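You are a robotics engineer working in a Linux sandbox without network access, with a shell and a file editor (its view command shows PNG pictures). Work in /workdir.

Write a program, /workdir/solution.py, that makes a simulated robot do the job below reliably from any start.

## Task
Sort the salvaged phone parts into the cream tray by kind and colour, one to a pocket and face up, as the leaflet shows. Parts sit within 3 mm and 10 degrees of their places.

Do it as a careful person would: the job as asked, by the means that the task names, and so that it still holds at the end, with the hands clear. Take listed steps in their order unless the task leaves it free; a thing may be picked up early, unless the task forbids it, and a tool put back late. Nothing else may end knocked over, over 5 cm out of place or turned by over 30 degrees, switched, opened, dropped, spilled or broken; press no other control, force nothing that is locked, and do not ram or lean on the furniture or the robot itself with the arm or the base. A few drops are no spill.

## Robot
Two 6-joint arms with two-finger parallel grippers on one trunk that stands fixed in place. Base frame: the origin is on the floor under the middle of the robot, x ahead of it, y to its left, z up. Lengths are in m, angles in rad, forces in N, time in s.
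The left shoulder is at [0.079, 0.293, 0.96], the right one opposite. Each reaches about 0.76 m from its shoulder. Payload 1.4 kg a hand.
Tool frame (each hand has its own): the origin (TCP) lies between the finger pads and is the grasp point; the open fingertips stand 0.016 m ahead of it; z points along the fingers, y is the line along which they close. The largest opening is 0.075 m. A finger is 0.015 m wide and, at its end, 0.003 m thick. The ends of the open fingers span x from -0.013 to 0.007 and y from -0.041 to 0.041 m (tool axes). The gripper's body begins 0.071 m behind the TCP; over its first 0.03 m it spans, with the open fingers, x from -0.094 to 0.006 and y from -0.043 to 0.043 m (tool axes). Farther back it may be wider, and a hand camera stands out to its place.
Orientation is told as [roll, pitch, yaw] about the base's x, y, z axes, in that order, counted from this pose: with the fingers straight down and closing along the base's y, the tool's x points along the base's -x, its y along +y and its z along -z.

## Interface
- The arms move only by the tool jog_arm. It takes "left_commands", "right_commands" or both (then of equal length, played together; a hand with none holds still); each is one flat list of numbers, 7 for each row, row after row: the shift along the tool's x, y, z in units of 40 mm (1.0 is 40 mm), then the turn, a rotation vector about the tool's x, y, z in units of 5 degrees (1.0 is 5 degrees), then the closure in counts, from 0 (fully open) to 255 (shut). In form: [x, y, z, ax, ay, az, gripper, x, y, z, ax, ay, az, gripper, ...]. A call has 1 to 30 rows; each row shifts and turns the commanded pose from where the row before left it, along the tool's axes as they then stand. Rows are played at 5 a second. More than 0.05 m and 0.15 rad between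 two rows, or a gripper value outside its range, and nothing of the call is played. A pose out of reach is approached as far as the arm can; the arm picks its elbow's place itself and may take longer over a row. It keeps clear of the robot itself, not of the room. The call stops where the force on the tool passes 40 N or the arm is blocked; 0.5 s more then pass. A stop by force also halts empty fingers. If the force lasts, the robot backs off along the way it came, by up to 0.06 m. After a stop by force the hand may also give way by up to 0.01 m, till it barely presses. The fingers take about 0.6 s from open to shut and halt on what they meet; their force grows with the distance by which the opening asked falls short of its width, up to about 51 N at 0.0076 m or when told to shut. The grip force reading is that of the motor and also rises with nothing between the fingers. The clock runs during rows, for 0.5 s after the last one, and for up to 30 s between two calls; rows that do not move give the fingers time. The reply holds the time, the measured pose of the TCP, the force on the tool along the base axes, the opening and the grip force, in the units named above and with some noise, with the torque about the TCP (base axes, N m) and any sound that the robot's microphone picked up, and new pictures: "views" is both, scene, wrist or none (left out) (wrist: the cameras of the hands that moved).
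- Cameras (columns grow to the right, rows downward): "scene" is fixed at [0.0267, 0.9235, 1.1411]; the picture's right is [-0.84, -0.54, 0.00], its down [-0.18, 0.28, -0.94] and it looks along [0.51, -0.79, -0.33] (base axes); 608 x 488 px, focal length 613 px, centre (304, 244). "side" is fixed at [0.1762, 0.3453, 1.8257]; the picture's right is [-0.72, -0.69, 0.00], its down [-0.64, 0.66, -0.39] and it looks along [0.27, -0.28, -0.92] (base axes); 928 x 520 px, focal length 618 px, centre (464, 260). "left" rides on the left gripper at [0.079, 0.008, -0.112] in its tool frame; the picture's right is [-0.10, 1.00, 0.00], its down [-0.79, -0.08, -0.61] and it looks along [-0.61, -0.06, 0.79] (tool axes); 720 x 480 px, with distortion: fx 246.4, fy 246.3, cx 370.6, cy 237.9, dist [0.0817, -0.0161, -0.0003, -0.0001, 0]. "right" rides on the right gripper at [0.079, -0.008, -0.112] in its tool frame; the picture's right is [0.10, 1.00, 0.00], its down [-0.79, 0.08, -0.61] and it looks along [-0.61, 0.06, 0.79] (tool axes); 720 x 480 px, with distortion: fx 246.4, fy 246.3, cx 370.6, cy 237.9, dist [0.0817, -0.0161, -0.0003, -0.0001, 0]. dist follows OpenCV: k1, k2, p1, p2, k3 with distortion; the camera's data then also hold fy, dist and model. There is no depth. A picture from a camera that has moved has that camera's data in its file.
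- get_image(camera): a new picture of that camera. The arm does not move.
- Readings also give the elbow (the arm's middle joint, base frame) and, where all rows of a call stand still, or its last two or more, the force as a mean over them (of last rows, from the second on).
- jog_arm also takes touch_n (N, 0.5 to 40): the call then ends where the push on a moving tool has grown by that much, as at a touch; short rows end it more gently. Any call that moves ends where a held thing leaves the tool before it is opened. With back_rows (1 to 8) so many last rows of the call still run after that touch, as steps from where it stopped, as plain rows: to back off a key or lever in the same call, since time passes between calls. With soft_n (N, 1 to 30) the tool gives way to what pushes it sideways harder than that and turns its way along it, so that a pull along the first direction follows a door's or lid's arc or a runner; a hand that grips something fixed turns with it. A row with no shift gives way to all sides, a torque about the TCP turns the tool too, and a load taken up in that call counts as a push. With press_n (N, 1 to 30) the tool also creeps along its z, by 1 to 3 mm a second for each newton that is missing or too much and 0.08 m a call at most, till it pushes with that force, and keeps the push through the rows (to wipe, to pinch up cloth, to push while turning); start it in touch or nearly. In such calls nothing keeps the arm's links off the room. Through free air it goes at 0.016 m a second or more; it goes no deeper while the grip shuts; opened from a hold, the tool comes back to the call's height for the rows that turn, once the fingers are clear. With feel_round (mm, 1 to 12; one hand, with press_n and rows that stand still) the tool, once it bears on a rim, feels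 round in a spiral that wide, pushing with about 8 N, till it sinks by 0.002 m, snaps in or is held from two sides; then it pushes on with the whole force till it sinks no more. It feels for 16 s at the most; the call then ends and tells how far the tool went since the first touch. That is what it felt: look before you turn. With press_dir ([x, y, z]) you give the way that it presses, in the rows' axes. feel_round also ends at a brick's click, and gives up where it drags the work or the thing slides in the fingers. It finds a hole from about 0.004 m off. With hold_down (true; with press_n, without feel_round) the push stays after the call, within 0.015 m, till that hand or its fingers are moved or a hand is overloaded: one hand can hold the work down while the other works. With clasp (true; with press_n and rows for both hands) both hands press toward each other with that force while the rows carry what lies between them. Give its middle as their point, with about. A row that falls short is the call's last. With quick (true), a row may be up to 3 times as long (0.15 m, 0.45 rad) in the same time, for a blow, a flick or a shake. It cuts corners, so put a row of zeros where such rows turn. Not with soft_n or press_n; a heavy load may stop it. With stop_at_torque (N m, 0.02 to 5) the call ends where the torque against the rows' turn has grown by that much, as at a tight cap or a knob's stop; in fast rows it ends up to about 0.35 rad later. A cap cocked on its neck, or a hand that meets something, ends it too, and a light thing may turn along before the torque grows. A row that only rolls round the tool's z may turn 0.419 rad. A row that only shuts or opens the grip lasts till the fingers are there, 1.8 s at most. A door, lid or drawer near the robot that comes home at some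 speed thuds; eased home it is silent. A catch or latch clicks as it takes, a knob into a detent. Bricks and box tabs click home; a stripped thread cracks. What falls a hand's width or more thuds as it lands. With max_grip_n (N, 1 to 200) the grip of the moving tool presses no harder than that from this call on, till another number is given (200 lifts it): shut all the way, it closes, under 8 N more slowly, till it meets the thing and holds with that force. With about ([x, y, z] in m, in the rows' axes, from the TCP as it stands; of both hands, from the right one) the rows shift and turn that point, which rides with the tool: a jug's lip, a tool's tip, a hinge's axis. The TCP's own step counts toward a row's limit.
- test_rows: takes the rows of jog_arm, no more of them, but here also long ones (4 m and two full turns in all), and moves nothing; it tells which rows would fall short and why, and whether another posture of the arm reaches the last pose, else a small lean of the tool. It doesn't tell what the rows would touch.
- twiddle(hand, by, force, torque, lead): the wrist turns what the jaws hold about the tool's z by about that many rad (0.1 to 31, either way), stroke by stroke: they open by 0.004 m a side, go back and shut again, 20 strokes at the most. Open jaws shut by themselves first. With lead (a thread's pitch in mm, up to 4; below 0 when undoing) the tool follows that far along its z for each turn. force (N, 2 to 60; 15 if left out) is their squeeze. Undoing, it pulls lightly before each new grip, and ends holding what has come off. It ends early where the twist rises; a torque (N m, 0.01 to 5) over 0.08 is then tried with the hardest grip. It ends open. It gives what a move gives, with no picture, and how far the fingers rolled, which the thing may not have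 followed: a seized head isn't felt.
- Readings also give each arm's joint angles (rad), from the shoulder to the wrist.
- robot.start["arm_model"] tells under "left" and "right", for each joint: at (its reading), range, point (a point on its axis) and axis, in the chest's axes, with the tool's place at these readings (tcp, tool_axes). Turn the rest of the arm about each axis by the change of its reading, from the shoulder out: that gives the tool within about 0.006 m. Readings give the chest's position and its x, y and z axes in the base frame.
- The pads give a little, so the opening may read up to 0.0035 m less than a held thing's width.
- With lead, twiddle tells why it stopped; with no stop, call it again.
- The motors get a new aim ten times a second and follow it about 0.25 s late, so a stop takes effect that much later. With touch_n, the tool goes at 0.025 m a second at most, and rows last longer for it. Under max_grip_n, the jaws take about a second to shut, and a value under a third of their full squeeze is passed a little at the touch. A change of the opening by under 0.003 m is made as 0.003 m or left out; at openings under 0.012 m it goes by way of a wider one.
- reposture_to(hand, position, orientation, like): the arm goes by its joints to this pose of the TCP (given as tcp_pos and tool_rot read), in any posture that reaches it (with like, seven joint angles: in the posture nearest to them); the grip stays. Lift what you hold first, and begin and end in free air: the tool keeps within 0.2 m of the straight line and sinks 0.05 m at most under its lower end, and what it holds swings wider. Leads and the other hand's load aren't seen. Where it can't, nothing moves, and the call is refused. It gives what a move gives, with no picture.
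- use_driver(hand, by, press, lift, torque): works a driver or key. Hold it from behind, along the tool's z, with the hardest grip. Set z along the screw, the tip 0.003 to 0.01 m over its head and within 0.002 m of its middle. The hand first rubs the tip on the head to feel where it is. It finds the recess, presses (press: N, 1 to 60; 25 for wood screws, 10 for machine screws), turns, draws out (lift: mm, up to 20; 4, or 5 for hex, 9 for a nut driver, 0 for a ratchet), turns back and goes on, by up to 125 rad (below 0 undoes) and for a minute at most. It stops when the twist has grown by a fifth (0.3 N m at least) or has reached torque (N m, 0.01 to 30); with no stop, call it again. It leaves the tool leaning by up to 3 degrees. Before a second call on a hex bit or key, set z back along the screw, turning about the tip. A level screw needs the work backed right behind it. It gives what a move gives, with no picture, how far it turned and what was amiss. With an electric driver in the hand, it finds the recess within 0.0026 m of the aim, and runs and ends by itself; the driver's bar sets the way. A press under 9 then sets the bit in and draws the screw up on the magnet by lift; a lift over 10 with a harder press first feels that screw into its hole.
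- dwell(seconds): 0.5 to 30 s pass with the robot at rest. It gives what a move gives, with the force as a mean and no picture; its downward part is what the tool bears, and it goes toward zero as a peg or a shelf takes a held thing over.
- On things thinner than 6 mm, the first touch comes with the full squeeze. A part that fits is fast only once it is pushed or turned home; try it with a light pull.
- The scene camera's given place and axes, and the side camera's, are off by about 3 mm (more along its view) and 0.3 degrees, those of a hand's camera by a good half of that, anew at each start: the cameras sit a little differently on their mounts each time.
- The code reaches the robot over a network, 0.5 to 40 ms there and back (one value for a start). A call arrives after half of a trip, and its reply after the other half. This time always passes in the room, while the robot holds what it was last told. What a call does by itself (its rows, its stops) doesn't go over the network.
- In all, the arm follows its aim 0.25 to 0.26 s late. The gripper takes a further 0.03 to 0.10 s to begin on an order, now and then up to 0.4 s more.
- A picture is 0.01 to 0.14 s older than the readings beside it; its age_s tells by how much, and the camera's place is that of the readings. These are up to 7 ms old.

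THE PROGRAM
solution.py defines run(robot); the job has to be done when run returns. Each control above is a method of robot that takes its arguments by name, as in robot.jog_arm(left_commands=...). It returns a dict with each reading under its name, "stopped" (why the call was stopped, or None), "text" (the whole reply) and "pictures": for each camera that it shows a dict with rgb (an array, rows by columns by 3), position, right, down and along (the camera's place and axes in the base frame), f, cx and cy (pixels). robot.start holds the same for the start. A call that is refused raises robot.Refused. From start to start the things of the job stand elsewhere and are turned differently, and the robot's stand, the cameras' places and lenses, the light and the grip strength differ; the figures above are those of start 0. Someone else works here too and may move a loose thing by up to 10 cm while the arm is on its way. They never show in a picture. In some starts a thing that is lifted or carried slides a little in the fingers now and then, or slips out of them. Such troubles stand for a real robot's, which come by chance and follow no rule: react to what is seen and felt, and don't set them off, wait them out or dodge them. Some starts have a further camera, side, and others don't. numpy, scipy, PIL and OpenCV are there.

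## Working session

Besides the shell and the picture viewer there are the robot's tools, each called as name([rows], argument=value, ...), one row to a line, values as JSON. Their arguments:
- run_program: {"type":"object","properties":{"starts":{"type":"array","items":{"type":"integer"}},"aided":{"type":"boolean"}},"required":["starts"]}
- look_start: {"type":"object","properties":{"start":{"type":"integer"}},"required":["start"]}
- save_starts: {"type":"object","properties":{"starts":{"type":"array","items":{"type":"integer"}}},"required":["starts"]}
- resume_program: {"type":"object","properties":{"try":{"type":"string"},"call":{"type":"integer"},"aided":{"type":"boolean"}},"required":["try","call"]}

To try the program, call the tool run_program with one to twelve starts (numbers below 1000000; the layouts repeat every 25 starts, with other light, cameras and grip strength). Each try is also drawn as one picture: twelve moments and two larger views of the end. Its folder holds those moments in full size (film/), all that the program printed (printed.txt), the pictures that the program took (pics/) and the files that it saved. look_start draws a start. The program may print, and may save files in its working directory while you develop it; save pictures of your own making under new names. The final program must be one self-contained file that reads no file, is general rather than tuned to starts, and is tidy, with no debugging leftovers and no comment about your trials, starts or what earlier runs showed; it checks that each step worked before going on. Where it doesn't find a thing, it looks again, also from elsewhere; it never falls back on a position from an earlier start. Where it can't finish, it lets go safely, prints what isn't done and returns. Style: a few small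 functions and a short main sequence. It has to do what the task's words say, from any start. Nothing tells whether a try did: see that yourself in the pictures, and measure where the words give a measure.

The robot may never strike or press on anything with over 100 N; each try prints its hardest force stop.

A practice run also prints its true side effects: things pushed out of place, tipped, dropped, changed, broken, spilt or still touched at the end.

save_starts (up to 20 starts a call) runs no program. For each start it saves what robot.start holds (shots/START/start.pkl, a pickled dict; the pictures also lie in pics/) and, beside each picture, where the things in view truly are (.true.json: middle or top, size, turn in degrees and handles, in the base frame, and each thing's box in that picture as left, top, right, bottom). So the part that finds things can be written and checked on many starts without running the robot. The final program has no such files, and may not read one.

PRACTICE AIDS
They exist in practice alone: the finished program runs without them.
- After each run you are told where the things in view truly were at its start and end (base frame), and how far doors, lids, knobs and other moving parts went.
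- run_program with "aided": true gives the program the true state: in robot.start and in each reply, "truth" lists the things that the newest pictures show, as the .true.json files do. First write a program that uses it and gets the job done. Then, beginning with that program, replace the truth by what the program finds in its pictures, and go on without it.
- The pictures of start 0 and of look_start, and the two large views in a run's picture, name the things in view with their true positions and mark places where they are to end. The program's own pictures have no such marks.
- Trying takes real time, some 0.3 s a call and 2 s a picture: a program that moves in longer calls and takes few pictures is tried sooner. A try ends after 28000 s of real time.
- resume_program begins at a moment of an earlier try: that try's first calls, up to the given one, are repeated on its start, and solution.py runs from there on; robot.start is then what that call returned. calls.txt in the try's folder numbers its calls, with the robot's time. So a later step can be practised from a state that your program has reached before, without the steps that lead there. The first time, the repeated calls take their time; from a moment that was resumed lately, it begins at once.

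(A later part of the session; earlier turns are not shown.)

```bash
cd /workdir/dev; cat p2_vision.py p3_tray.py log.py
```

```text
# ---------------------------------------------------------------- pictures

def finger_edges(width):
    lines = np.array([[(-11, 0.05, 9.3), (-26, 0.45, -7.5)], [(6.3, 3.9, 9), (6.3, 7.6, -11)], [(6.3, 10.3, -19), (6.3, 19.6, -41)]]) * MM
    return np.array([[*(a + (b - a) * t), *(b - a) / norm(b - a), 0, 0, 0, 0, 0] for side in (1, -1)
                     for a, b in (lines + [0, width / 2, 0]) * [1, side, 1] for t in np.linspace(0, 1, 12)])


def gripper_hulls(width):
    finger = np.array([(7, 0, 16), (7, 4, 16), (-8, 0, 15), (7, 9, -14), (-30, 0, -14)]) * MM
    root = np.array([(7, 0, -14), (7, 9, -14), (-30, 0, -14), (7, 26, -57), (7, 26, -75), (-60, 0, -45), (-60, 0, -75), (7, 0, -75)]) * MM
    body = np.array(list(product((12, -94), (-50, 50), (-70, -150)))) * MM
    return [(h + [0, width / 2, 0]) * [1, s, 1] for h in (finger, root) for s in (1, -1)] + [body]


def sample(img, uv):
    uv = uv.astype(np.float32)
    return cv2.remap(img, uv[..., 0], uv[..., 1], cv2.INTER_CUBIC if img.dtype == np.float32 else cv2.INTER_NEAREST)


class View:
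    """A hand camera's picture, with its pose T and a mask of what the gripper leaves free."""

    def __init__(self, picture, mount=None, width=0):
        axes = np.array([picture[k] for k in ('right', 'down', 'along')]).T
        self.lens, self.T = picture, pose(picture['position'], Rotation.from_matrix(axes).as_matrix())
        self.img = cv2.GaussianBlur(picture['rgb'].astype(np.float32), (0, 0), 0.6)
        self.free = np.ones(self.img.shape[:2], np.uint8)
        for hull in gripper_hulls(width) if mount is not None else []:
            cv2.fillConvexPoly(self.free, cv2.convexHull(self.pixels(hull, mount).round().astype(np.int32)), 0)
        self.free = cv2.erode(self.free, np.ones((3, 3)), borderValue=0)

    def pixels(self, P, T=None):
        T = self.T if T is None else T
        q = (P - T[:3, 3]) @ T[:3, :3]
        x, y = np.moveaxis(q[..., :2] / np.maximum(q[..., 2:], 1e-2), -1, 0)
        k1, k2, p1, p2, _ = self.lens['dist']
        r2 = np.minimum(x * x + y * y, 3.6)
        d = 1 + k1 * r2 + k2 * r2 * r2
        x, y = x * d + 2 * p1 * x * y + p2 * (r2 + 2 * x * x), y * d + p1 * (r2 + 2 * y * y) + 2 * p2 * x * y
        return np.stack([self.lens['f'] * x + self.lens['cx'], self.lens['fy'] * y + self.lens['cy']], -1)

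    def shows(self, E):
        """Which of these points are in sight."""
        return sample(self.free, self.pixels(E[None, :, :3]))[0] > 0

    def steepness(self, P):
        """The sine of the angle at which the camera looks down on points."""
        sight = self.T[:3, 3] - P
        return sight[..., 2] / norm(sight, axis=-1)

    def from_above(self, middle, shape):
        """The picture as a map of the level plane through middle, a pixel to the mm, and where that map is of use."""
        xs, ys = ((np.arange(n) - n // 2) * MM for n in shape)
        P = middle + np.stack(np.broadcast_arrays(xs[:, None], ys, 0), -1)
        uv = self.pixels(P)
        return np.maximum(sample(self.img, uv), 0), sample(self.free, uv) * (norm(P - self.T[:3, 3], axis=2) < 0.3)

    def profiles(self, E, T, shifts):
        """Edge strength across each visible model edge, and how far a change of T shifts that edge."""
        P, t = E[:, :3].copy(), E[:, 3:6]
        sight = apply(inv(T), self.T[:3, 3]) - P
        facing = (sight * np.cross(t, [0, 0, 1])).sum(1) / norm(sight, axis=1)
        P[:, 2] -= (facing > 0) * E[:, 6]
        P = apply(T, P)
        uv = self.pixels(P)
        D = np.stack([self.pixels(P + step) - uv for step in np.eye(3) * 1e-5], 2) * 1e5
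        n = np.einsum('ijk,ik->ij', D, t @ T[:3, :3].T)[:, ::-1] * [1, -1]
        n /= norm(n, axis=1, keepdims=True) + 1e-12
        g = np.einsum('ij,ijk->ik', n, D)
        across = np.arange(shifts[0] - 2, shifts[-1] + 2.1, 0.5)
        colours = sample(self.img, uv[:, None] + across[:, None] * n[:, None])
        step = colours[:, 5:-3] - colours[:, 3:-5]
        step = np.where(E[:, 8:].any(1)[:, None], np.einsum('ijk,ik->ij', step, E[:, 8:]), norm(step, axis=2))
        line = (colours[:, 8:] + colours[:, :-8] - 2 * colours[:, 4:-4]).mean(2)
        seen = (sample(self.free, uv[None])[0] > 0) & ((E[:, 7] != FACING) | (facing > 0.2))
        return np.maximum(np.where(E[:, 7:8] == LINE, line, step), 0)[seen], np.c_[g, np.cross(P - T[:3, 3], g)][seen]


def search(S, J, shifts, sigma):
    """The change of pose, sampled within about sigma, that puts the most edges on strong ones."""
    S, best, dice = S / (S + 30), np.zeros(6), np.random.default_rng(0)
    for spread in (1.3, 0.5, 0.25, 0.12):
        D = best + dice.normal(size=(800, 6)) * sigma * spread
        D[0] = best
        k = np.clip((D @ J.T - shifts[0]) * 2 + 0.5, 0, len(shifts) - 1).astype(int)
        best = D[(S[np.arange(len(S)), k].mean(1) - 0.002 * ((D / sigma) ** 2).sum(1)).argmax()]
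    return best


def nearest_peaks(S, shifts):
    peaks = np.where((S[:, 1:-1] >= S[:, 2:]) & (S[:, 1:-1] > S[:, :-2]), S[:, 1:-1], 0)
    i, k = np.arange(len(S)), (peaks * np.exp(-(shifts[1:-1] / shifts[-1]) ** 2)).argmax(1)
    a, b, c = S[i, k], S[i, k + 1], S[i, k + 2]
    return shifts[k + 1] + 0.25 * np.clip((a - c) / np.minimum(a - 2 * b + c, -1e-6), -1, 1), np.clip((peaks[i, k] - 6) / 14, 0, 1)


def fit(E, prior, views, sigma, reaches=(8, 3, 2, 1.5)):
    """Moves an edge model onto the pictures. Gives its pose, the share of edges that agree, and the information matrix."""
    T, sigma = prior, np.array(sigma)
    stiffness = np.diag(sigma ** -2)
    for reach in reaches:
        shifts = np.arange(-reach, reach + 0.1, 0.5)
        S, J = (np.vstack(a) for a in zip(*[view.profiles(E, T, shifts) for view in views]))
        if len(S) < 8:
            return prior, 0, np.zeros((6, 6))
        if reach > 4:
            T = moved(T, search(S, J, shifts, sigma))
            continue
        e, weight = nearest_peaks(S, shifts)
        d = np.zeros(6)
        for scale in (0.6, 0.4, 0.3, 0.25):
            w = weight / (1 + ((e - J @ d) / (scale * reach)) ** 2) ** 2 / 0.5 ** 2
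            H = J.T @ (w[:, None] * J)
            d = np.linalg.solve(H + stiffness, J.T @ (w * e) - stiffness @ diff(T, prior))
        T = moved(T, d)
    return T, (weight * np.exp(-((e - J @ d) / 0.7) ** 2)).sum() / max(len(S), 20), H


# ---------------------------------------------------------------- finding things

LYING = [0.002, 0.002, 0.002, 0.05, 0.05, 0.12]


def matches(feature, valid, poly, holes, yaws, least):
    """Poses on a map at which the feature is high in a shape and low around it, with their correlation, the best first."""
    half, scores = int(norm(poly, axis=1).max() + 4), []
    feature, valid = (cv2.copyMakeBorder(m.astype(np.float32), *[half] * 4, cv2.BORDER_CONSTANT) for m in (feature, valid))
    for yaw in yaws:
        T = level([0, 0, 0], yaw)
        shape = paint(np.zeros((2 * half + 1,) * 2, np.float32), poly, T, 1)
        window = cv2.dilate(shape, np.ones((7, 7)))
        for hole in holes:
            paint(shape, hole, T, 0)
        n = window.sum()
        shape = (shape - shape.sum() / n) * window
        both, mean, square = (cv2.matchTemplate(m, t / n, cv2.TM_CCORR) for m, t in ((feature, shape), (feature, window), (feature ** 2, window)))
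        scores.append(both / np.sqrt((square - mean ** 2 + 0.02) * (shape ** 2).sum() / n))
    best, which = np.max(scores, 0) * valid[half:-half, half:-half], np.argmax(scores, 0)
    peaks = np.argwhere((best == cv2.dilate(best, np.ones((13, 13)))) & (best > least))
    return [(level([*(p - np.array(best.shape) // 2) * MM, 0], yaws[which[*p]]), best[*p]) for p in sorted(peaks, key=lambda p: -best[*p])]


def colour_of(kind, T, view):
    """The colour of a part of this kind that lies face up at T, or None if the picture shows something else there."""
    def logs(spots):
        return np.log(np.maximum(sample(view.img, view.pixels(apply(T, np.c_[spots, [kind.face] * len(spots)] * MM))[None])[0], 0) + 12)
    if kind.hues:
        seen = logs(kind.spots)
        votes = {colour: (norm(seen[:, ::2] - seen[:, 1:2] - hue, axis=1) < 0.36).mean() for colour, hue in kind.hues.items()}
        return max(votes, key=votes.get) if max(votes.values()) > 0.2 else None
    lens, ring, body = (np.percentile(logs(kind.spots * r), share, 0) for r, share in ((0.14, 50), (0.52, 30), (1, 60)))
    return 'black' if (lens - ring) @ [-0.5, -0.5, 1] > 0.08 and (body - ring).mean() > 0.35 else None


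def slid(T, eye, z):
    """The pose that the eye sees in the same direction at the height z."""
    return pose(eye + (T[:3, 3] - eye) * (z - eye[2]) / (T[2, 3] - eye[2]), T[:3, :3])


def grounded(T, view, height):
    for _ in range(2):
        T = slid(T, view.T[:3, 3], height(T[:3, 3]))
    return level(T[:3, 3], heading(T))


def locate(kind, T, view, height, spread=0.002):
    """A part's pose near T and the share of its edges that agree. It lies level on the ground unless another pose fits much better."""
    T, share, _ = fit(kind.edges, T, [view], [spread, spread, 0.001, 0.02, 0.02, 0.1], (max(5, spread * 3000), 5, 3, 2, 1.5))
    best = flat = fit(kind.edges, grounded(T, view, height), [view], [0.001, 0.001, 0.0008, 0.015, 0.015, 0.1], (5, 3, 2, 1.5))
    if flat[1] < 0.68:
        face = pose([0, 0, kind.face * MM])
        lifts = [slid(flat[0] @ face, view.T[:3, 3], flat[0][2, 3] + dz + face[2, 3]) for dz in (0, 0.0045, 0.009)]
        starts = [moved(S, [0, 0, 0, *tilt, 0]) @ inv(face) for S in lifts for tilt in [(0, 0), *disc(0.25, n=6), *disc(0.55, n=10)]]
        best = max((fit(kind.edges, S, [view], [0.002] * 3 + [0.1, 0.1, 0.25], (5, 3, 2, 1.5)) for S in [T] + starts), key=lambda f: f[1])
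    return (best if best[1] > flat[1] + 0.12 else flat)[:2]


def find_parts(view, height, kinds=(BOARD, HOLDER, BEZEL, MODULE)):
    """The parts that a picture seems to show. height gives the height of the ground at a point."""
    eye, found = view.T[:3, 3], []
    middle = np.r_[eye[:2] + 0.1 * view.T[:2, 2], 0.003]
    img, valid = view.from_above(middle, (341, 421))
    red, green, blue = np.moveaxis(np.log(img + 12), 2, 0)
    features = ((BOARD, -blue), (BOARD, 2 * red - 5.2 * green + 2.8 * blue), (HOLDER, red - np.minimum(green, blue)),
                (BEZEL, -green), (MODULE, 3 * blue - 1.5 * (red + green)))
    for kind, feature in features:
        if kind not in kinds or not valid.any():
            continue
        feature, face = np.where(valid, feature - np.median(feature[valid > 0]), 0), kind.face * MM
        for T, score in matches(feature, valid, kind.tinted, kind.holes, np.radians(np.arange(0, 360, 12)) if kind.hues else [0], 0.38)[:30]:
            T = raised(grounded(pose(middle) @ T, view, lambda p: height(p) + face), -face)
            if view.shows(placed(T, kind.edges)).mean() > 0.85 and view.steepness(T[:3, 3]) > 0.42 and colour_of(kind, T, view):
                starts = [T @ level([0, 0, 0], a) for a in np.radians([0, 180] if kind.hues else [0, 22, 45, 68])]
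                T, share, _ = max((fit(kind.edges, S, [view], LYING, (5, 3, 2, 1.5)) for S in starts), key=lambda f: f[1])
                found.append(Part(kind, colour_of(kind, T, view), T, share * score))
    return [part for part in found if part.colour and part.trust > 0.1]


def find_mat(views):
    """The pose of the blue mat in these pictures, or None."""
    total, count = np.zeros(MAP), np.zeros(MAP)
    for view in views:
        img, valid = view.from_above([0, 0, MAT_TOP], MAP)
        total, count = total + valid * np.log((img[..., 2] + 12) / (img[..., 0] + 12)), count + valid
    if not count.any():
        return None
    blueness = total / np.maximum(count, 1)
    blue = (blueness > np.percentile(blueness[count > 0], 35) + 0.3) & (count > 0)
    for outline in cv2.findContours(cv2.morphologyEx(blue.T.astype(np.uint8), cv2.MORPH_OPEN, np.ones((9, 9))), cv2.RETR_EXTERNAL, cv2.CHAIN_APPROX_SIMPLE)[0]:
        a, b, c, _ = sorted((cv2.boxPoints(cv2.minAreaRect(outline)) - np.array(MAP) // 2) * MM, key=lambda p: p[0])
        if abs(norm(a - b) - 0.19) < 0.012 and norm(c - a) > 0.22:
            yaw = np.arctan((a - b)[0] / (b - a)[1])
            return level([*(a + b) / 2, 0], yaw) @ pose([0.16, 0, 0])


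LABELS = {'blue': (-1.1, -0.6, -0.1), 'green': (-1, -0.4, -1), 'black': (-1.4, -1.3, -1.2),
          'red': (-0.2, -1.3, -1.1), 'yellow': (0, -0.2, -0.8), 'purple': (-0.5, -0.9, -0.1)}
MARKS = np.vstack([placed(pocket.T, pocket.kind.mark) for pocket in POCKETS])


def find_tray(view):
    """The tray's pose in a picture, from its coloured labels, or None."""
    tint = np.log((view.img + 8) / (cv2.medianBlur(view.lens['rgb'], 41) + 8.0))
    count, blobs, stats, centres = cv2.connectedComponentsWithStats((tint.min(2) < -0.45) * view.free)
    pairs = []
    for i in range(1, count):
        if 15 < stats[i, 4] < 1500:
            colour = np.median(tint[blobs == i], 0)
            name = max(LABELS, key=lambda c: colour @ LABELS[c] / norm(LABELS[c]))
            pairs += [(*pocket.T[:3, 3], *centres[i]) for pocket in POCKETS[:12] if pocket.colour == name]
    if len(pairs) < 10:
        return None
    P, uv = np.hsplit(np.array(pairs), [3])
    K = np.array([[view.lens['f'], 0, view.lens['cx']], [0, view.lens['fy'], view.lens['cy']], [0, 0, 1]])
    dice, best = np.random.default_rng(0), (4, None)
    for _ in range(4000):
        pick = dice.choice(len(P), 3, replace=False)
        for r, t in zip(*cv2.solveP3P(P[pick], uv[pick], K, np.array(view.lens['dist']), cv2.SOLVEPNP_AP3P)[1:]):
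            T = view.T @ pose(t.ravel(), turn(np.nan_to_num(r.ravel())))
            if np.trace(T[:3, :3]) > 2.93 and abs(T[2, 3]) < 0.06:
                best = max(best, (np.exp(-((view.pixels(apply(T, P)) - uv) ** 2).sum(1) / 9).sum(), T), key=lambda b: b[0])
    if best[1] is not None:
        T, share, _ = fit(MARKS, best[1], [view], [0.002] * 3 + [0.01] * 3, (6, 3, 2, 1.5))
        return T if share > 0.55 else None


def refind_tray(view, tray, pockets, landmarks):
    """The pose of a tray that has been shifted, from the dark labels and parts on its floor, or None."""
    img, valid = view.from_above(tray[:3, 3], (441, 561))
    brightness = np.log(img.min(2) + 25)
    feature = np.where(valid, np.minimum(brightness - cv2.medianBlur(np.uint8(brightness * 40), 61) / 40, 0), 0)
    yaws = heading(tray) + np.radians(np.arange(-36, 37, 3))
    for T, _ in matches(feature, np.ones_like(valid), FLOOR, pockets, yaws, 0.02)[:3]:
        T, share, _ = fit(placed(inv(tray), landmarks), pose(tray[:3, 3]) @ T, [view], [0.003, 0.003, 0.001, 0.005, 0.005, 0.025], (12, 5, 3, 2, 1.5))
        if share > 0.55 and view.shows(placed(T @ inv(tray), landmarks)).sum() > 80:
            return flattened(T)


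# ================================================================ development wrapper
import pickle, sys, time
np.set_printoptions(precision=1,suppress=True,linewidth=200)
class Recorder:
    def __init__(s,robot):
        s.r=robot;s.start=robot.start;s.Refused=robot.Refused;s.log=[];s.views=[];s.notes=open('notes.txt','w');s.scenes=[]
    def __getattr__(s,name):
        def call(**k):
            o=getattr(s.r,name)(**k)
            s.log.append((name,k,{**o,'pictures':{c:{a:b for a,b in p.items() if a!='rgb'} for c,p in o.get('pictures',{}).items()}}))
            if o['stopped']: note('   STOPPED',str(o['stopped'])[:150])
            elif 'sound' in o['text'] or 'heard' in o['text']: note('   SOUND',[l for l in o['text'].split('\n') if 'sound' in l or 'heard' in l])
            return o
        return call
    def save(s):
        pickle.dump((s.start,s.log),open('log.pkl','wb'))
        pickle.dump([(i,a.side,a.mount,w,v.T,getattr(v,'share',0),n) for i,a,w,v,n in s.views],open('views.pkl','wb'))
        pickle.dump(s.scenes,open('scenes.pkl','wb'));s.notes.close()
REC=None
def note(*a): print(len(REC.log),*a,file=REC.notes,flush=True)
def mm(T,O=np.eye(4)): return diff(T,O)*1e3
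def wrap(owner,name):
    def deco(f):
        g=globals() if owner is None else None
        old=g[name] if g else getattr(owner,name)
        new=lambda *a,**k:f(old,*a,**k)
        g.__setitem__(name,new) if g else setattr(owner,name,new)
    return deco
class Light: pass
@wrap(Arm,'look')
def _(old,a):
    r=REC
    for k,e in enumerate(r.views[:-30]):
        if isinstance(e[3],View): l=Light();l.T=e[3].T;l.share=getattr(e[3],'share',0);r.views[k]=(*e[:3],l,e[4])
    v=old(a);v.i=len(r.log)-1;v.share=None
    r.views.append((v.i,a,a.width,v,sys._getframe(3).f_code.co_name));return v
@wrap(Arm,'sight')
def _(old,a,v,L):
    o=old(a,v,L);v.share=o[1] and round(float(o[1]),2);v.jump='' if o[0] is None else mm(o[0],a.reckoned(v))[:3];return o
@wrap(Scene,'move_tray')
def _(old,s,T):
    note('TRAY MOVED',mm(T));old(s,T)
@wrap(None,'refind_tray')
def _(old,*a):
    t=time.time();o=old(*a);note('   refind',o is not None,'share',a[0].share,round(time.time()-t,1),'s view',a[0].i);return o
@wrap(None,'observe')
def _(old,a,s):
    v=old(a,s)
    if sys._getframe(2).f_code.co_name=='place': note('   obs',v.share,v.jump)
    return v
@wrap(Arm,'settle')
def _(old,a,T,*p,**k):
    n=len(REC.log);o=old(a,T,*p,**k);note('   settle',o,len(REC.log)-n,-a.miss(T)*1e3);return o
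@wrap(Arm,'go')
def _(old,a,T,*p,**k):
    o=old(a,T,*p,**k)
    if not o: note('   go failed',a.joints(T) is None,-a.miss(T)*1e3)
    return o
@wrap(Arm,'shut')
def _(old,a):
    old(a);note('   shut',round(a.width*1e3,1),'tip',apply(a.T,TIP)*1e3)
@wrap(None,'locate')
def _(old,kind,T,v,*p):
    S,s=old(kind,T,v,*p);note('   locate',kind.name,colour_of(kind,S,v),'share',round(s,2),'moved',mm(S,T)[[0,1,2,5]],'z',round(S[2,3]*1e3,1),'tilt',round(np.degrees(np.arccos(min(1,S[2,2]))),1),'| loc',v.share,v.jump,'view',v.i);return S,s
_fit=fit
@wrap(None,'fit')
def _(old,*a):
    global FITS
    FITS=FITS[-1:]+[old(*a)];return FITS[-1]
FITS=[]
@wrap(None,'in_hand')
def _(old,g,v,guess):
    try: return old(g,v,guess)
    finally: note('   in hand',mm(FITS[0][0],guess),round(FITS[0][1],2),'wide',mm(FITS[1][0],guess)[[0,2,4]],round(FITS[1][1],2),'view',v.i)
@wrap(None,'plan')
def _(old,arms,scene,part,goal):
    t=time.time();o=a,b,end=old(arms,scene,part,goal)
    note('PLAN',part,mm(part.T),round(part.trust,2),a and (a.arm.side,round(np.degrees(a.lean)),a.quarter,b.quarter),'to',end is not None and mm(end.T)[[0,1,5]],'s',round(time.time()-t,1))
    REC.scenes.append((len(REC.log),dict(scene.mats),scene.tray,[(p.kind.name,p.colour,p.T,p.trust) for p in scene.parts]));return o
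@wrap(None,'let_go')
def _(old,scene,part,arm,held):
    T=arm.T@held;g=min(scene.pockets,key=lambda p:gap(p.T,T))
    if scene.in_tray(T): note('   RELEASE',part,mm(T,g.T),'tip z',round(apply(arm.T,TIP)[2]*1e3,1))
    old(scene,part,arm,held)
@wrap(None,'place')
def _(old,scene,part,grip,held,goal):
    old(scene,part,grip,held,goal);note('   LIES',part,mm(part.T,goal.T),scene.in_tray(goal.T) and ('seated' if part not in scene.loose() else 'NOT SEATED'))
@wrap(None,'need')
def _(old,c,t):
    if not c: note('FAILED',t)
    old(c,t)
@wrap(None,'survey')
def _(old,arm,scene):
    note('SURVEY',arm.side);old(arm,scene)
    note('   mats',{k:mm(T)[[0,1,5]] for k,T in scene.mats.items()})
    for p in scene.loose():
        if p.T[1,3]*arm.sign>-.03 and p.trust>.15: note('   seen',p,mm(p.T),round(p.trust,2))
@wrap(None,'check_tray')
def _(old,arms,scene):
    note('CHECK');old(arms,scene)
    for k in scene.pockets:
        p=min(scene.parts,key=lambda p:gap(p.T,k.T));note('   FINAL',k,p,mm(p.T,k.T),round(p.trust,2),p.fills(k))
    note('   base',[(a.side,a.base*1e3,a.errors[0]*1e3) for a in arms])
@wrap(None,'run')
def _(old,robot):
    global REC
    REC=Recorder(robot);t=time.time()
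    try: old(REC)
    finally: note('END',round(time.time()-t),'s');REC.save()
```

run_program(starts=[26])

```text
start 26: the program ran to its end; ended at 2942 s after 1667 calls; force stops 0; side effects: none; picture: runs/021_start26/film.png
truly, at the start (base frame, m): charge port board middle [0.571, -0.363, 0.732], turned 66.0 degrees; charge port board middle [0.635, -0.377, 0.732], turned -119.0 degrees; charge port board middle [0.545, 0.338, 0.732], turned 100.0 degrees; charge port board middle [0.607, 0.338, 0.732], turned 101.0 degrees; charge port board middle [0.549, 0.246, 0.732], turned -84.0 degrees; charge port board middle [0.422, 0.338, 0.732], turned -96.0 degrees; dual sim holder middle [0.53, -0.259, 0.731], turned -104.0 degrees; dual sim holder middle [0.596, -0.274, 0.731], turned 78.0 degrees; dual sim holder middle [0.511, -0.351, 0.731], turned 75.0 degrees; dual sim holder middle [0.363, 0.338, 0.731], turned -111.0 degrees; dual sim holder middle [0.657, -0.287, 0.731], turned -113.0 degrees; dual sim holder middle [0.605, 0.246, 0.731], turned 75.0 degrees; camera bezel middle [0.415, -0.234, 0.731], turned -121.0 degrees; camera module middle [0.387, 0.188, 0.726], turned -65.0 degrees; camera bezel middle [0.39, -0.323, 0.731], turned -90.0 degrees; camera module middle [0.477, -0.365, 0.727], turned 30.0 degrees
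truly, at the end (base frame, m): charge port board middle [0.615, 0.098, 0.729], turned -86.0 degrees; charge port board middle [0.576, 0.096, 0.729], turned -86.0 degrees; charge port board middle [0.582, -0.004, 0.729], turned -86.0 degrees; charge port board middle [0.621, -0.001, 0.729], turned -86.0 degrees; charge port board middle [0.626, -0.101, 0.729], turned -86.0 degrees; charge port board middle [0.587, -0.104, 0.729], turned -86.0 degrees; dual sim holder middle [0.53, -0.073, 0.728], turned -86.0 degrees; dual sim holder middle [0.534, -0.131, 0.728], turned -86.0 degrees; dual sim holder middle [0.496, -0.076, 0.728], turned -86.0 degrees; dual sim holder middle [0.352, 0.328, 0.73], turned -125.0 degrees; dual sim holder middle [0.461, -0.077, 0.728], turned -86.0 degrees; dual sim holder middle [0.465, -0.136, 0.728], turned -87.0 degrees; camera bezel middle [0.464, 0.032, 0.728], turned -87.0 degrees; camera module middle [0.508, 0.126, 0.731], turned 3.0 degrees; camera bezel middle [0.466, -0.014, 0.728], turned -87.0 degrees; camera module middle [0.461, 0.086, 0.731], turned 94.0 degrees
Trouble with a green board: it is not where it was put.
Trouble with a black board: it is not where it was put.
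Trouble with a red holder: it is not there.
Trouble with a yellow holder: the fingers missed it.
Trouble with a yellow holder: the hand did not settle.
Trouble with a yellow holder: the hand did not settle.
Trouble with a yellow holder: the hand did not settle.
Trouble with a yellow holder: the hand did not settle.
Trouble with a yellow holder: the hand did not settle.
Trouble with a yellow holder: the hand did not settle.
Trouble with a yellow holder: the hand did not settle.
Trouble with a yellow holder: the hand did not settle.
Trouble with a purple holder: the fingers missed it.
Trouble with a purple holder: the fingers missed it.
Trouble with a purple holder: the fingers missed it.
Trouble with a purple holder: the fingers missed it.
Trouble with a purple holder: the fingers missed it.
Trouble with a yellow holder: it is not there.
Trouble with a yellow holder: the fingers missed it.
Trouble with a yellow holder: the fingers missed it.
Trouble with a yellow holder: it is not there.
Trouble with a yellow holder: the fingers missed it.
Trouble with a yellow holder: the fingers missed it.
Trouble with a yellow holder: the fingers missed it.
Trouble with a yellow holder: the hand did not settle.
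Trouble with a yellow holder: the hand did not settle.
Trouble with a yellow holder: the fingers missed it.
Trouble with a yellow holder: it is not there.
Trouble with a yellow holder: it is not there.
Trouble with a yellow holder: it is not there.
Trouble with a yellow holder: it is not there.
Trouble with a purple holder: it is not there.
Not done: no yellow holder, yellow holder, purple holder, purple holder, module, module, module, module in its pocket.
```

View /workdir/runs/021_start26/film.png

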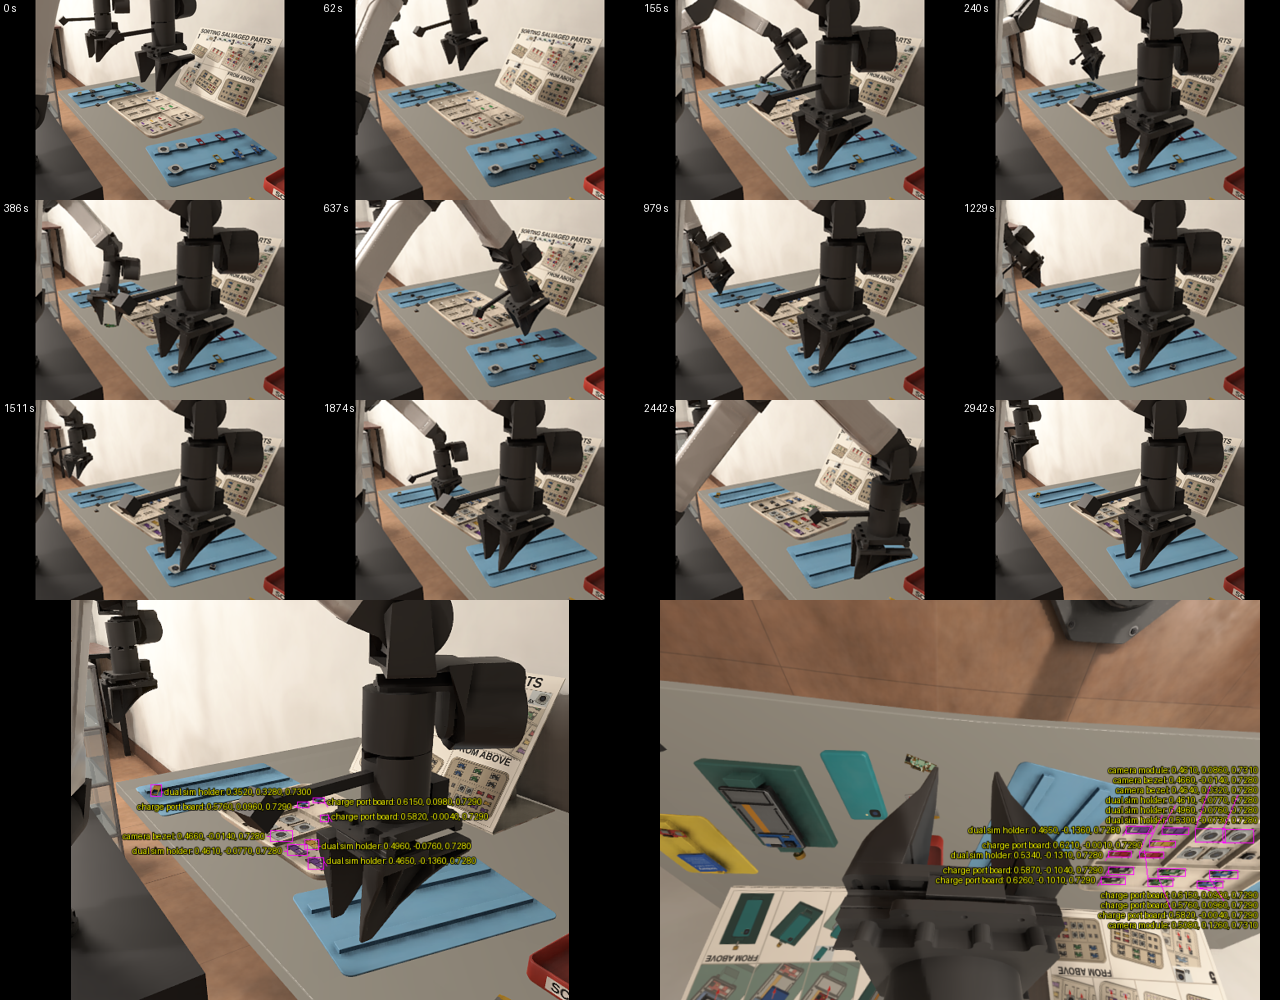

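```bash
cd /workdir/runs/021_start26; wc -l notes.txt; grep -v "   seen\|settle True" notes.txt | sed 's/  */ /g; s/\[ /[/g' | cut -c1-170 | head -150
```

```text
1172 notes.txt
9 SURVEY left
31 mats {'left': array([-47. , 283.5, 0. ])}
37 SURVEY right
59 mats {'left': array([-47. , 283.5, 0. ]), 'right': array([-7.8, -315.3, -212.9])}
59 PLAN blue board [42.3 -373.3 2.5 -9.9 -1.3 2726.6] 0.38 ('right', 27, 2, 2) to [-170. -10. -1570.8] s 1.3
61 locate board blue share 0.64 moved [-2.8 -1.1 -0.3 6.4] z 2.2 tilt 0.2 | loc None view 60
63 locate board blue share 0.63 moved [0.4 -0.3 -0.7 5.4] z 2.3 tilt 0.1 | loc None view 62
66 shut 43.7 tip [45.6 -375.6 1. ]
69 refind False share 0.26 1.4 s view 68
69 obs 0.26 [2.1 -1.2 1.2]
69 in hand [2.2 -0.2 0.3 12.4 -20. -19.2] 0.7 wide [2.5 -0.2 -16.8] 0.71 view 68
75 refind False share 0.24 1.2 s view 74
75 obs 0.24 [-0.9 1.1 4.6]
75 locate board blue share 0.69 moved [-2.3 1.7 1.2 -6.3] z -5.8 tilt 1.4 | loc 0.24 [-0.9 1.1 4.6] view 74
75 LIES blue board [-2.7 0.6 1.2 23.2 5.4 9.4] False
75 PLAN blue board [-172.7 -9.4 -5.8 14. 22.4 -1561.3] 0.55 ('left', 32, 0, 0) to [86.9 100.3 0. ] s 0.9
78 locate board blue share 0.71 moved [2.6 -10.6 -0.8 -2.5] z -6.6 tilt 0.3 | loc 0.86 [2.9 0.6 -0.4] view 77
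81 locate board blue share 0.66 moved [0.2 0.3 0.4 2.5] z -6.6 tilt 0.1 | loc 0.84 [-0.2 -0.2 -1.5] view 80
84 shut 43.3 tip [-170.5 -15.7 -7.6]
87 obs 0.97 [0.7 0.1 0.4]
87 in hand [1.7 0. -0. 3.3 0.9 4. ] 0.78 wide [2. -0.6 2.9] 0.78 view 86
89 obs 0.85 [1.2 0.3 -0.3]
94 obs 0.7 [-1.1 1.1 0.3]
96 obs 0.76 [-0.9 0.3 0.3]
96 RELEASE blue board [-0.5 -0.1 6.1 -5.8 -18.7 32.9] tip z 6.2
99 obs 0.78 [-0.1 -0.1 -1.1]
99 locate board blue share 0.68 moved [-0.2 -0.2 0.3 -8.7] z 0.3 tilt 0.2 | loc 0.78 [-0.1 -0.1 -1.1] view 98
99 LIES blue board [-0.6 -0.3 0.3 3.3 1.5 24.2] seated
99 PLAN blue board [105.2 -387.4 3. 0.4 -8.5 -505.7] 0.43 ('right', 36, 0, 0) to [-170. -10. 0.] s 2.5
102 locate board blue share 0.7 moved [-1.9 -1.4 -0.9 5.1] z 2.1 tilt 0.1 | loc None view 101
104 locate board blue share 0.64 moved [-0.8 -0.2 -0.7 0.3] z 2.3 tilt 0.3 | loc None view 103
106 shut 43.3 tip [99.8 -387. -2.2]
109 obs 0.52 [-1.8 -0.9 -0.4]
109 in hand [-2.6 0.1 -1.5 -20.7 0.3 20.6] 0.72 wide [-2.6 -1.5 1.5] 0.73 view 108
114 obs 0.51 [-1.2 -0. -0.1]
114 locate board blue share 0.75 moved [1.2 -2.8 0.8 30.7] z -6.2 tilt 0.7 | loc 0.51 [-1.2 -0. -0.1] view 113
114 LIES blue board [-0.4 -3.9 0.8 7.3 -9.5 21.7] False
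114 PLAN blue board [-170.4 -13.9 -6.2 7.3 -9.5 21.7] 0.6 ('left', 27, 0, 0) to [47.8 100.3 0. ] s 0.7
119 locate board blue share 0.77 moved [0.7 -1.5 -0.5 0.5] z -6.7 tilt 0.3 | loc 0.68 [-0. 1.1 -1.3] view 118
121 locate board blue share 0.76 moved [-0.2 0.2 0.6 -8.1] z -6.4 tilt 0.3 | loc 0.53 [-3.2 -0.5 1.1] view 120
125 shut 43.3 tip [-173.6 -15.1 -6. ]
128 obs 0.78 [0.4 0.1 0.6]
128 in hand [0.1 -0.1 -0.8 -6.5 -2.1 -6.5] 0.66 wide [0.5 -1.5 0.8] 0.67 view 127
133 obs 0.72 [0.2 0.9 -0.9]
133 RELEASE blue board [-0.3 0.3 6.5 24.9 -15.4 3.5] tip z 6.8
136 obs 0.76 [-0.2 0.4 -0.8]
136 locate board blue share 0.67 moved [-1. -0.2 0.3 -1.7] z 0.3 tilt 0.4 | loc 0.76 [-0.2 0.4 -0.8] view 135
136 LIES blue board [-1.4 0.1 0.3 7. 1.7 2. ] seated
136 PLAN module [87.6 296.3 -4.3 -10.7 4.1 378.4] 0.45 ('left', 36, 3, 0) to [-170. 130. 0.] s 1.1
139 locate module black share 0.55 moved [0. 3.1 0.3 -8.9] z -4.0 tilt 0.1 | loc 0.49 [1.3 -0. -1.3] view 138
141 locate module black share 0.46 moved [-0.5 1. -0. 11.2] z -4.0 tilt 0.1 | loc None view 140
148 shut 13.3 tip [85.7 297.9 -0.6]
152 obs 0.69 [-0.2 -0.7 0.7]
152 in hand [0.2 -0. 0.2 -1.1 -18.6 1.7] 0.47 wide [-0.7 1.5 -38.3] 0.49 view 151
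158 obs 0.61 [0.3 1.1 1.3]
158 locate module black share 0.72 moved [5.4 1.5 0.3 -44.1] z -6.7 tilt 0.3 | loc 0.61 [0.3 1.1 1.3] view 157
158 LIES module [4.6 1.1 0.3 -4.2 -4.6 1532.2] False
158 PLAN green board [77.8 329. 3.5 2.8 15.6 -2931.4] 0.36 ('left', 27, 2, 2) to [-170. -10. -2356.2] s 2.1
160 locate board green share 0.66 moved [-1.1 0.1 -0.9 -19.1] z 2.7 tilt 0.1 | loc None view 159
162 locate board green share 0.64 moved [-0.1 -0.3 -0.3 -7.7] z 2.7 tilt 0.1 | loc None view 161
165 shut 43.7 tip [79.5 329.2 -0.5]
168 obs 0.94 [-0.3 0.1 -2.3]
168 in hand [-0.6 -0. -0.6 9.4 -2.7 -6.2] 0.73 wide [-0.6 -0.7 -2.2] 0.73 view 167
177 obs 0.89 [0.6 0.7 -2.4]
177 locate board green share 0.73 moved [0.9 1.3 0.2 -4. ] z -6.8 tilt 0.2 | loc 0.89 [0.6 0.7 -2.4] view 176
177 LIES green board [-0.1 1. 0.2 -0.7 -2.7 -4.5] False
177 PLAN green board [-170.1 -9. -6.8 2.8 -2.2 -2360.7] 0.58 ('left', 39, 0, 0) to [86.9 0. 0. ] s 0.6
180 locate board green share 0.68 moved [0.6 0.5 0.4 -2.5] z -6.4 tilt 0.5 | loc 0.77 [1.2 -1.6 -0.3] view 179
182 locate board green share 0.57 moved [-0.8 -1.6 0.5 5.8] z -6.5 tilt 0.6 | loc 0.7 [-0.8 -2.7 -0.9] view 181
186 shut 43.3 tip [-167.8 -5.7 -7. ]
190 obs 0.78 [-0.1 -0. -0.6]
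190 in hand [0. -0. -0.6 1.6 -3.8 8. ] 0.71 wide [0.5 -1.5 -0.1] 0.71 view 189
192 obs 0.74 [1. 0.3 -0.3]
199 obs 0.54 [0. 0.7 -0.8]
199 RELEASE green board [0. 0.7 3.7 4.8 -20.2 -14.3] tip z 3.3
202 obs 0.68 [0.1 0.9 -1.4]
202 locate board green share 0.59 moved [1. -0.1 0.2 -11.1] z 0.2 tilt 0.8 | loc 0.68 [0.1 0.9 -1.4] view 201
202 LIES green board [1. 0.6 0.2 -0.2 -14.5 -25.4] seated
202 PLAN green board [15. 329.1 2.9 21.5 -7.7 -2955.6] 0.45 ('left', 16, 2, 2) to [-170. -10. -2356.2] s 2.8
204 refind False share 0.4 1.5 s view 203
204 locate board green share 0.67 moved [-0.7 0.6 0.1 -4.5] z 3.0 tilt 0.1 | loc 0.4 [-0.1 -2.2 2.1] view 203
207 refind False share 0.44 1.5 s view 206
207 locate board green share 0.68 moved [0.5 -0. 0.4 4. ] z 3.4 tilt 0.3 | loc 0.44 [-1.1 -2. 1.7] view 206
213 shut 43.3 tip [15.2 329.5 2.8]
216 obs 0.81 [-0.4 0.1 -1.4]
216 in hand [1.5 0. 1.3 -12.8 9.4 10. ] 0.78 wide [1.5 1.4 9.1] 0.79 view 215
222 obs 0.82 [-0.3 0. -1.7]
222 locate board green share 0.72 moved [-3.5 3.7 0.2 23.8] z -6.8 tilt 0.2 | loc 0.82 [-0.3 0. -1.7] view 221
222 LIES green board [-2.8 2.5 0.2 4. 0.6 18.2] False
222 PLAN green board [-172.8 -7.5 -6.8 1.2 5. -2338. ] 0.57 ('left', 32, 0, 0) to [47.8 0. 0. ] s 0.5
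225 locate board green share 0.76 moved [0.3 -0.1 0.2 -0.3] z -6.6 tilt 0.3 | loc 0.77 [-0.6 -0.4 -0.6] view 224
227 locate board green share 0.61 moved [0.3 0.3 0.5 -1.6] z -6.5 tilt 0.6 | loc 0.74 [-0.1 0.6 0.2] view 226
230 shut 43.3 tip [-170.9 -2.9 -6.5]
234 obs 0.69 [-0.4 0.2 -0.8]
234 in hand [0.3 0. -0.8 5.2 -14.3 3. ] 0.64 wide [0.7 -1.4 -22.1] 0.65 view 233
236 obs 0.73 [0.3 0.1 -0.1]
239 obs 0.64 [0.5 0.2 -1. ]
239 RELEASE green board [-0.3 0.4 3. 10.1 -21.7 -12.9] tip z 2.9
242 obs 0.69 [0. 4.2 -1.4]
242 locate board black share 0.37 moved [-3.1 -1.9 -0. 7.6] z -0.0 tilt 0.4 | loc 0.69 [0. 4.2 -1.4] view 241
242 FAILED it is not where it was put
243 locate board green share 0.72 moved [-0.3 5.5 1.7 -21.4] z 1.7 tilt 4.3 | loc 0.68 [-0.2 4. -1.3] view 242
243 PLAN green board [47.2 5.9 1.7 74.8 -0.8 -34.2] 0.58 ('left', 36, 0, 0) to [47.8 0. 0. ] s 0.4
245 locate board green share 0.67 moved [-2.3 0.1 1.5 -10.7] z 3.2 tilt 4.1 | loc 0.69 [0.1 4.5 -1.4] view 244
248 locate board green share 0.66 moved [1.6 0.2 -1.1 18.1] z 2.1 tilt 4.3 | loc 0.69 [-0.3 3.7 -1.3] view 247
255 shut 43.3 tip [44.2 7.3 -0.8]
258 obs 0.72 [0.5 2.7 -0. ]
258 in hand [-0.4 0.1 0.1 -39.6 -5.8 41.1] 0.7 wide [-0.5 0.3 -9.3] 0.75 view 257
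261 obs 0.76 [0. 2.5 -0.2]
265 obs 0.75 [-0.2 2.2 -0.7]
265 RELEASE green board [-0.4 -0.2 5.8 40.7 7.2 10.9] tip z 4.4
268 obs 0.69 [-0.5 2.1 -1.1]
268 locate board green share 0.65 moved [0.7 -0.3 0.2 16.1] z 0.2 tilt 0.3 | loc 0.69 [-0.5 2.1 -1.1] view 267
268 LIES green board [0.3 -0.5 0.2 1. -4.7 26.9] seated
268 PLAN black board [18.7 237.5 4.1 -2.3 -7. 99.5] 0.6 ('left', 22, 0, 0) to [-170. -10. 0.] s 1.5
270 locate board black share 0.76 moved [-0.8 3. -0.9 -2.1] z 3.1 tilt 0.1 | loc 0.65 [-0.5 2.4 0.7] view 269
273 locate board black share 0.75 moved [0.1 -0.6 -0.1 6.1] z 2.9 tilt 0.4 | loc 0.68 [-0.1 1.4 -0.3] view 272
275 shut 43.7 tip [10.8 239.3 -0.2]
278 obs 0.75 [-0.3 1.9 -1.3]
278 in hand [0.4 0. 0.4 -0.8 6.6 -5.9] 0.85 wide [0.4 0.4 7.3] 0.85 view 277
285 obs 0.73 [-0.3 1.5 -1.7]
285 locate board black share 0.82 moved [0.9 -0.2 0.1 0. ] z -6.9 tilt 0.4 | loc 0.73 [-0.3 1.5 -1.7] view 284
285 LIES black board [1.1 0.4 0.1 3.1 6. 5.1] False
285 PLAN black board [-168.9 -9.6 -6.9 3.1 6. 5.1] 0.66 ('right', 36, 0, 0) to [86.9 -100.3 0. ] s 0.9
289 locate board black share 0.79 moved [-1.3 1. 0.7 -3.2] z -6.2 tilt 0.7 | loc 0.48 [-0.1 1.5 -0.5] view 288
291 locate board black share 0.77 moved [-0.9 -0.6 0.6 -2.4] z -6.4 tilt 0.3 | loc 0.58 [-0.5 0.5 -1. ] view 290
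294 shut 43.3 tip [-175.8 -8.7 -7.4]
297 obs 0.77 [0.6 2.4 0.7]
297 in hand [0.9 0. -0.3 4.7 -11.2 3.6] 0.7 wide [1.5 -1. 4.8] 0.71 view 296
300 obs 0.75 [1.1 1. 0. ]
305 obs 0.67 [0.7 0.8 0. ]
305 RELEASE black board [-0.7 -0.2 3.9 -22.3 -17.3 6.4] tip z 3.9
308 obs 0.64 [-0. 0.6 -0.3]
308 locate board black share 0.66 moved [-0.1 0.4 0.1 -9.4] z 0.1 tilt 0.3 | loc 0.64 [-0. 0.6 -0.3] view 307
308 LIES black board [-0.9 0.2 0.1 2.2 -4.7 -3.2] seated
308 PLAN black board [-108.8 329.9 4. 6.3 -0.4 -104.5] 0.55 ('left', 50, 0, 0) to [47.8 -100.3 0. ] s 0.5
313 locate board black share 0.65 moved [-3.5 1.2 -1.4 -1.2] z 2.6 tilt 0.3 | loc None view 312
315 locate board black share 0.65 moved [-1.5 -0.2 -0.2 14.3] z 2.8 tilt 0.7 | loc None view 314
319 shut 43.3 tip [-116.1 330.7 1.4]
323 obs 0.79 [0.7 2.1 -1. ]
323 in hand [0.8 0. 0.5 0.2 6.3 -3.9] 0.62 wide [1.5 -0.6 10.7] 0.63 view 322
325 obs 0.78 [0.9 2.3 -0.7]
329 obs 0.78 [1.6 2.7 -2.1]
329 RELEASE black board [0. 0.2 6.9 -35.6 -9.7 18.8] tip z 4.5
332 obs 0.73 [0.4 2.3 -2.4]
332 locate board black share 0.41 moved [0.4 -0.5 0.1 34.7] z 0.1 tilt 1.2 | loc 0.73 [0.4 2.3 -2.4] view 331
332 FAILED it is not where it was put
333 locate board black share 0.41 moved [5.5 -0.6 0. -21. ] z 0.0 tilt 2.1 | loc 0.76 [0.6 2.5 -2.2] view 332
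333 SURVEY left
355 mats {'left': array([-49. , 285.5, 0. ]), 'right': array([-7.8, -315.3, -212.9])}
```

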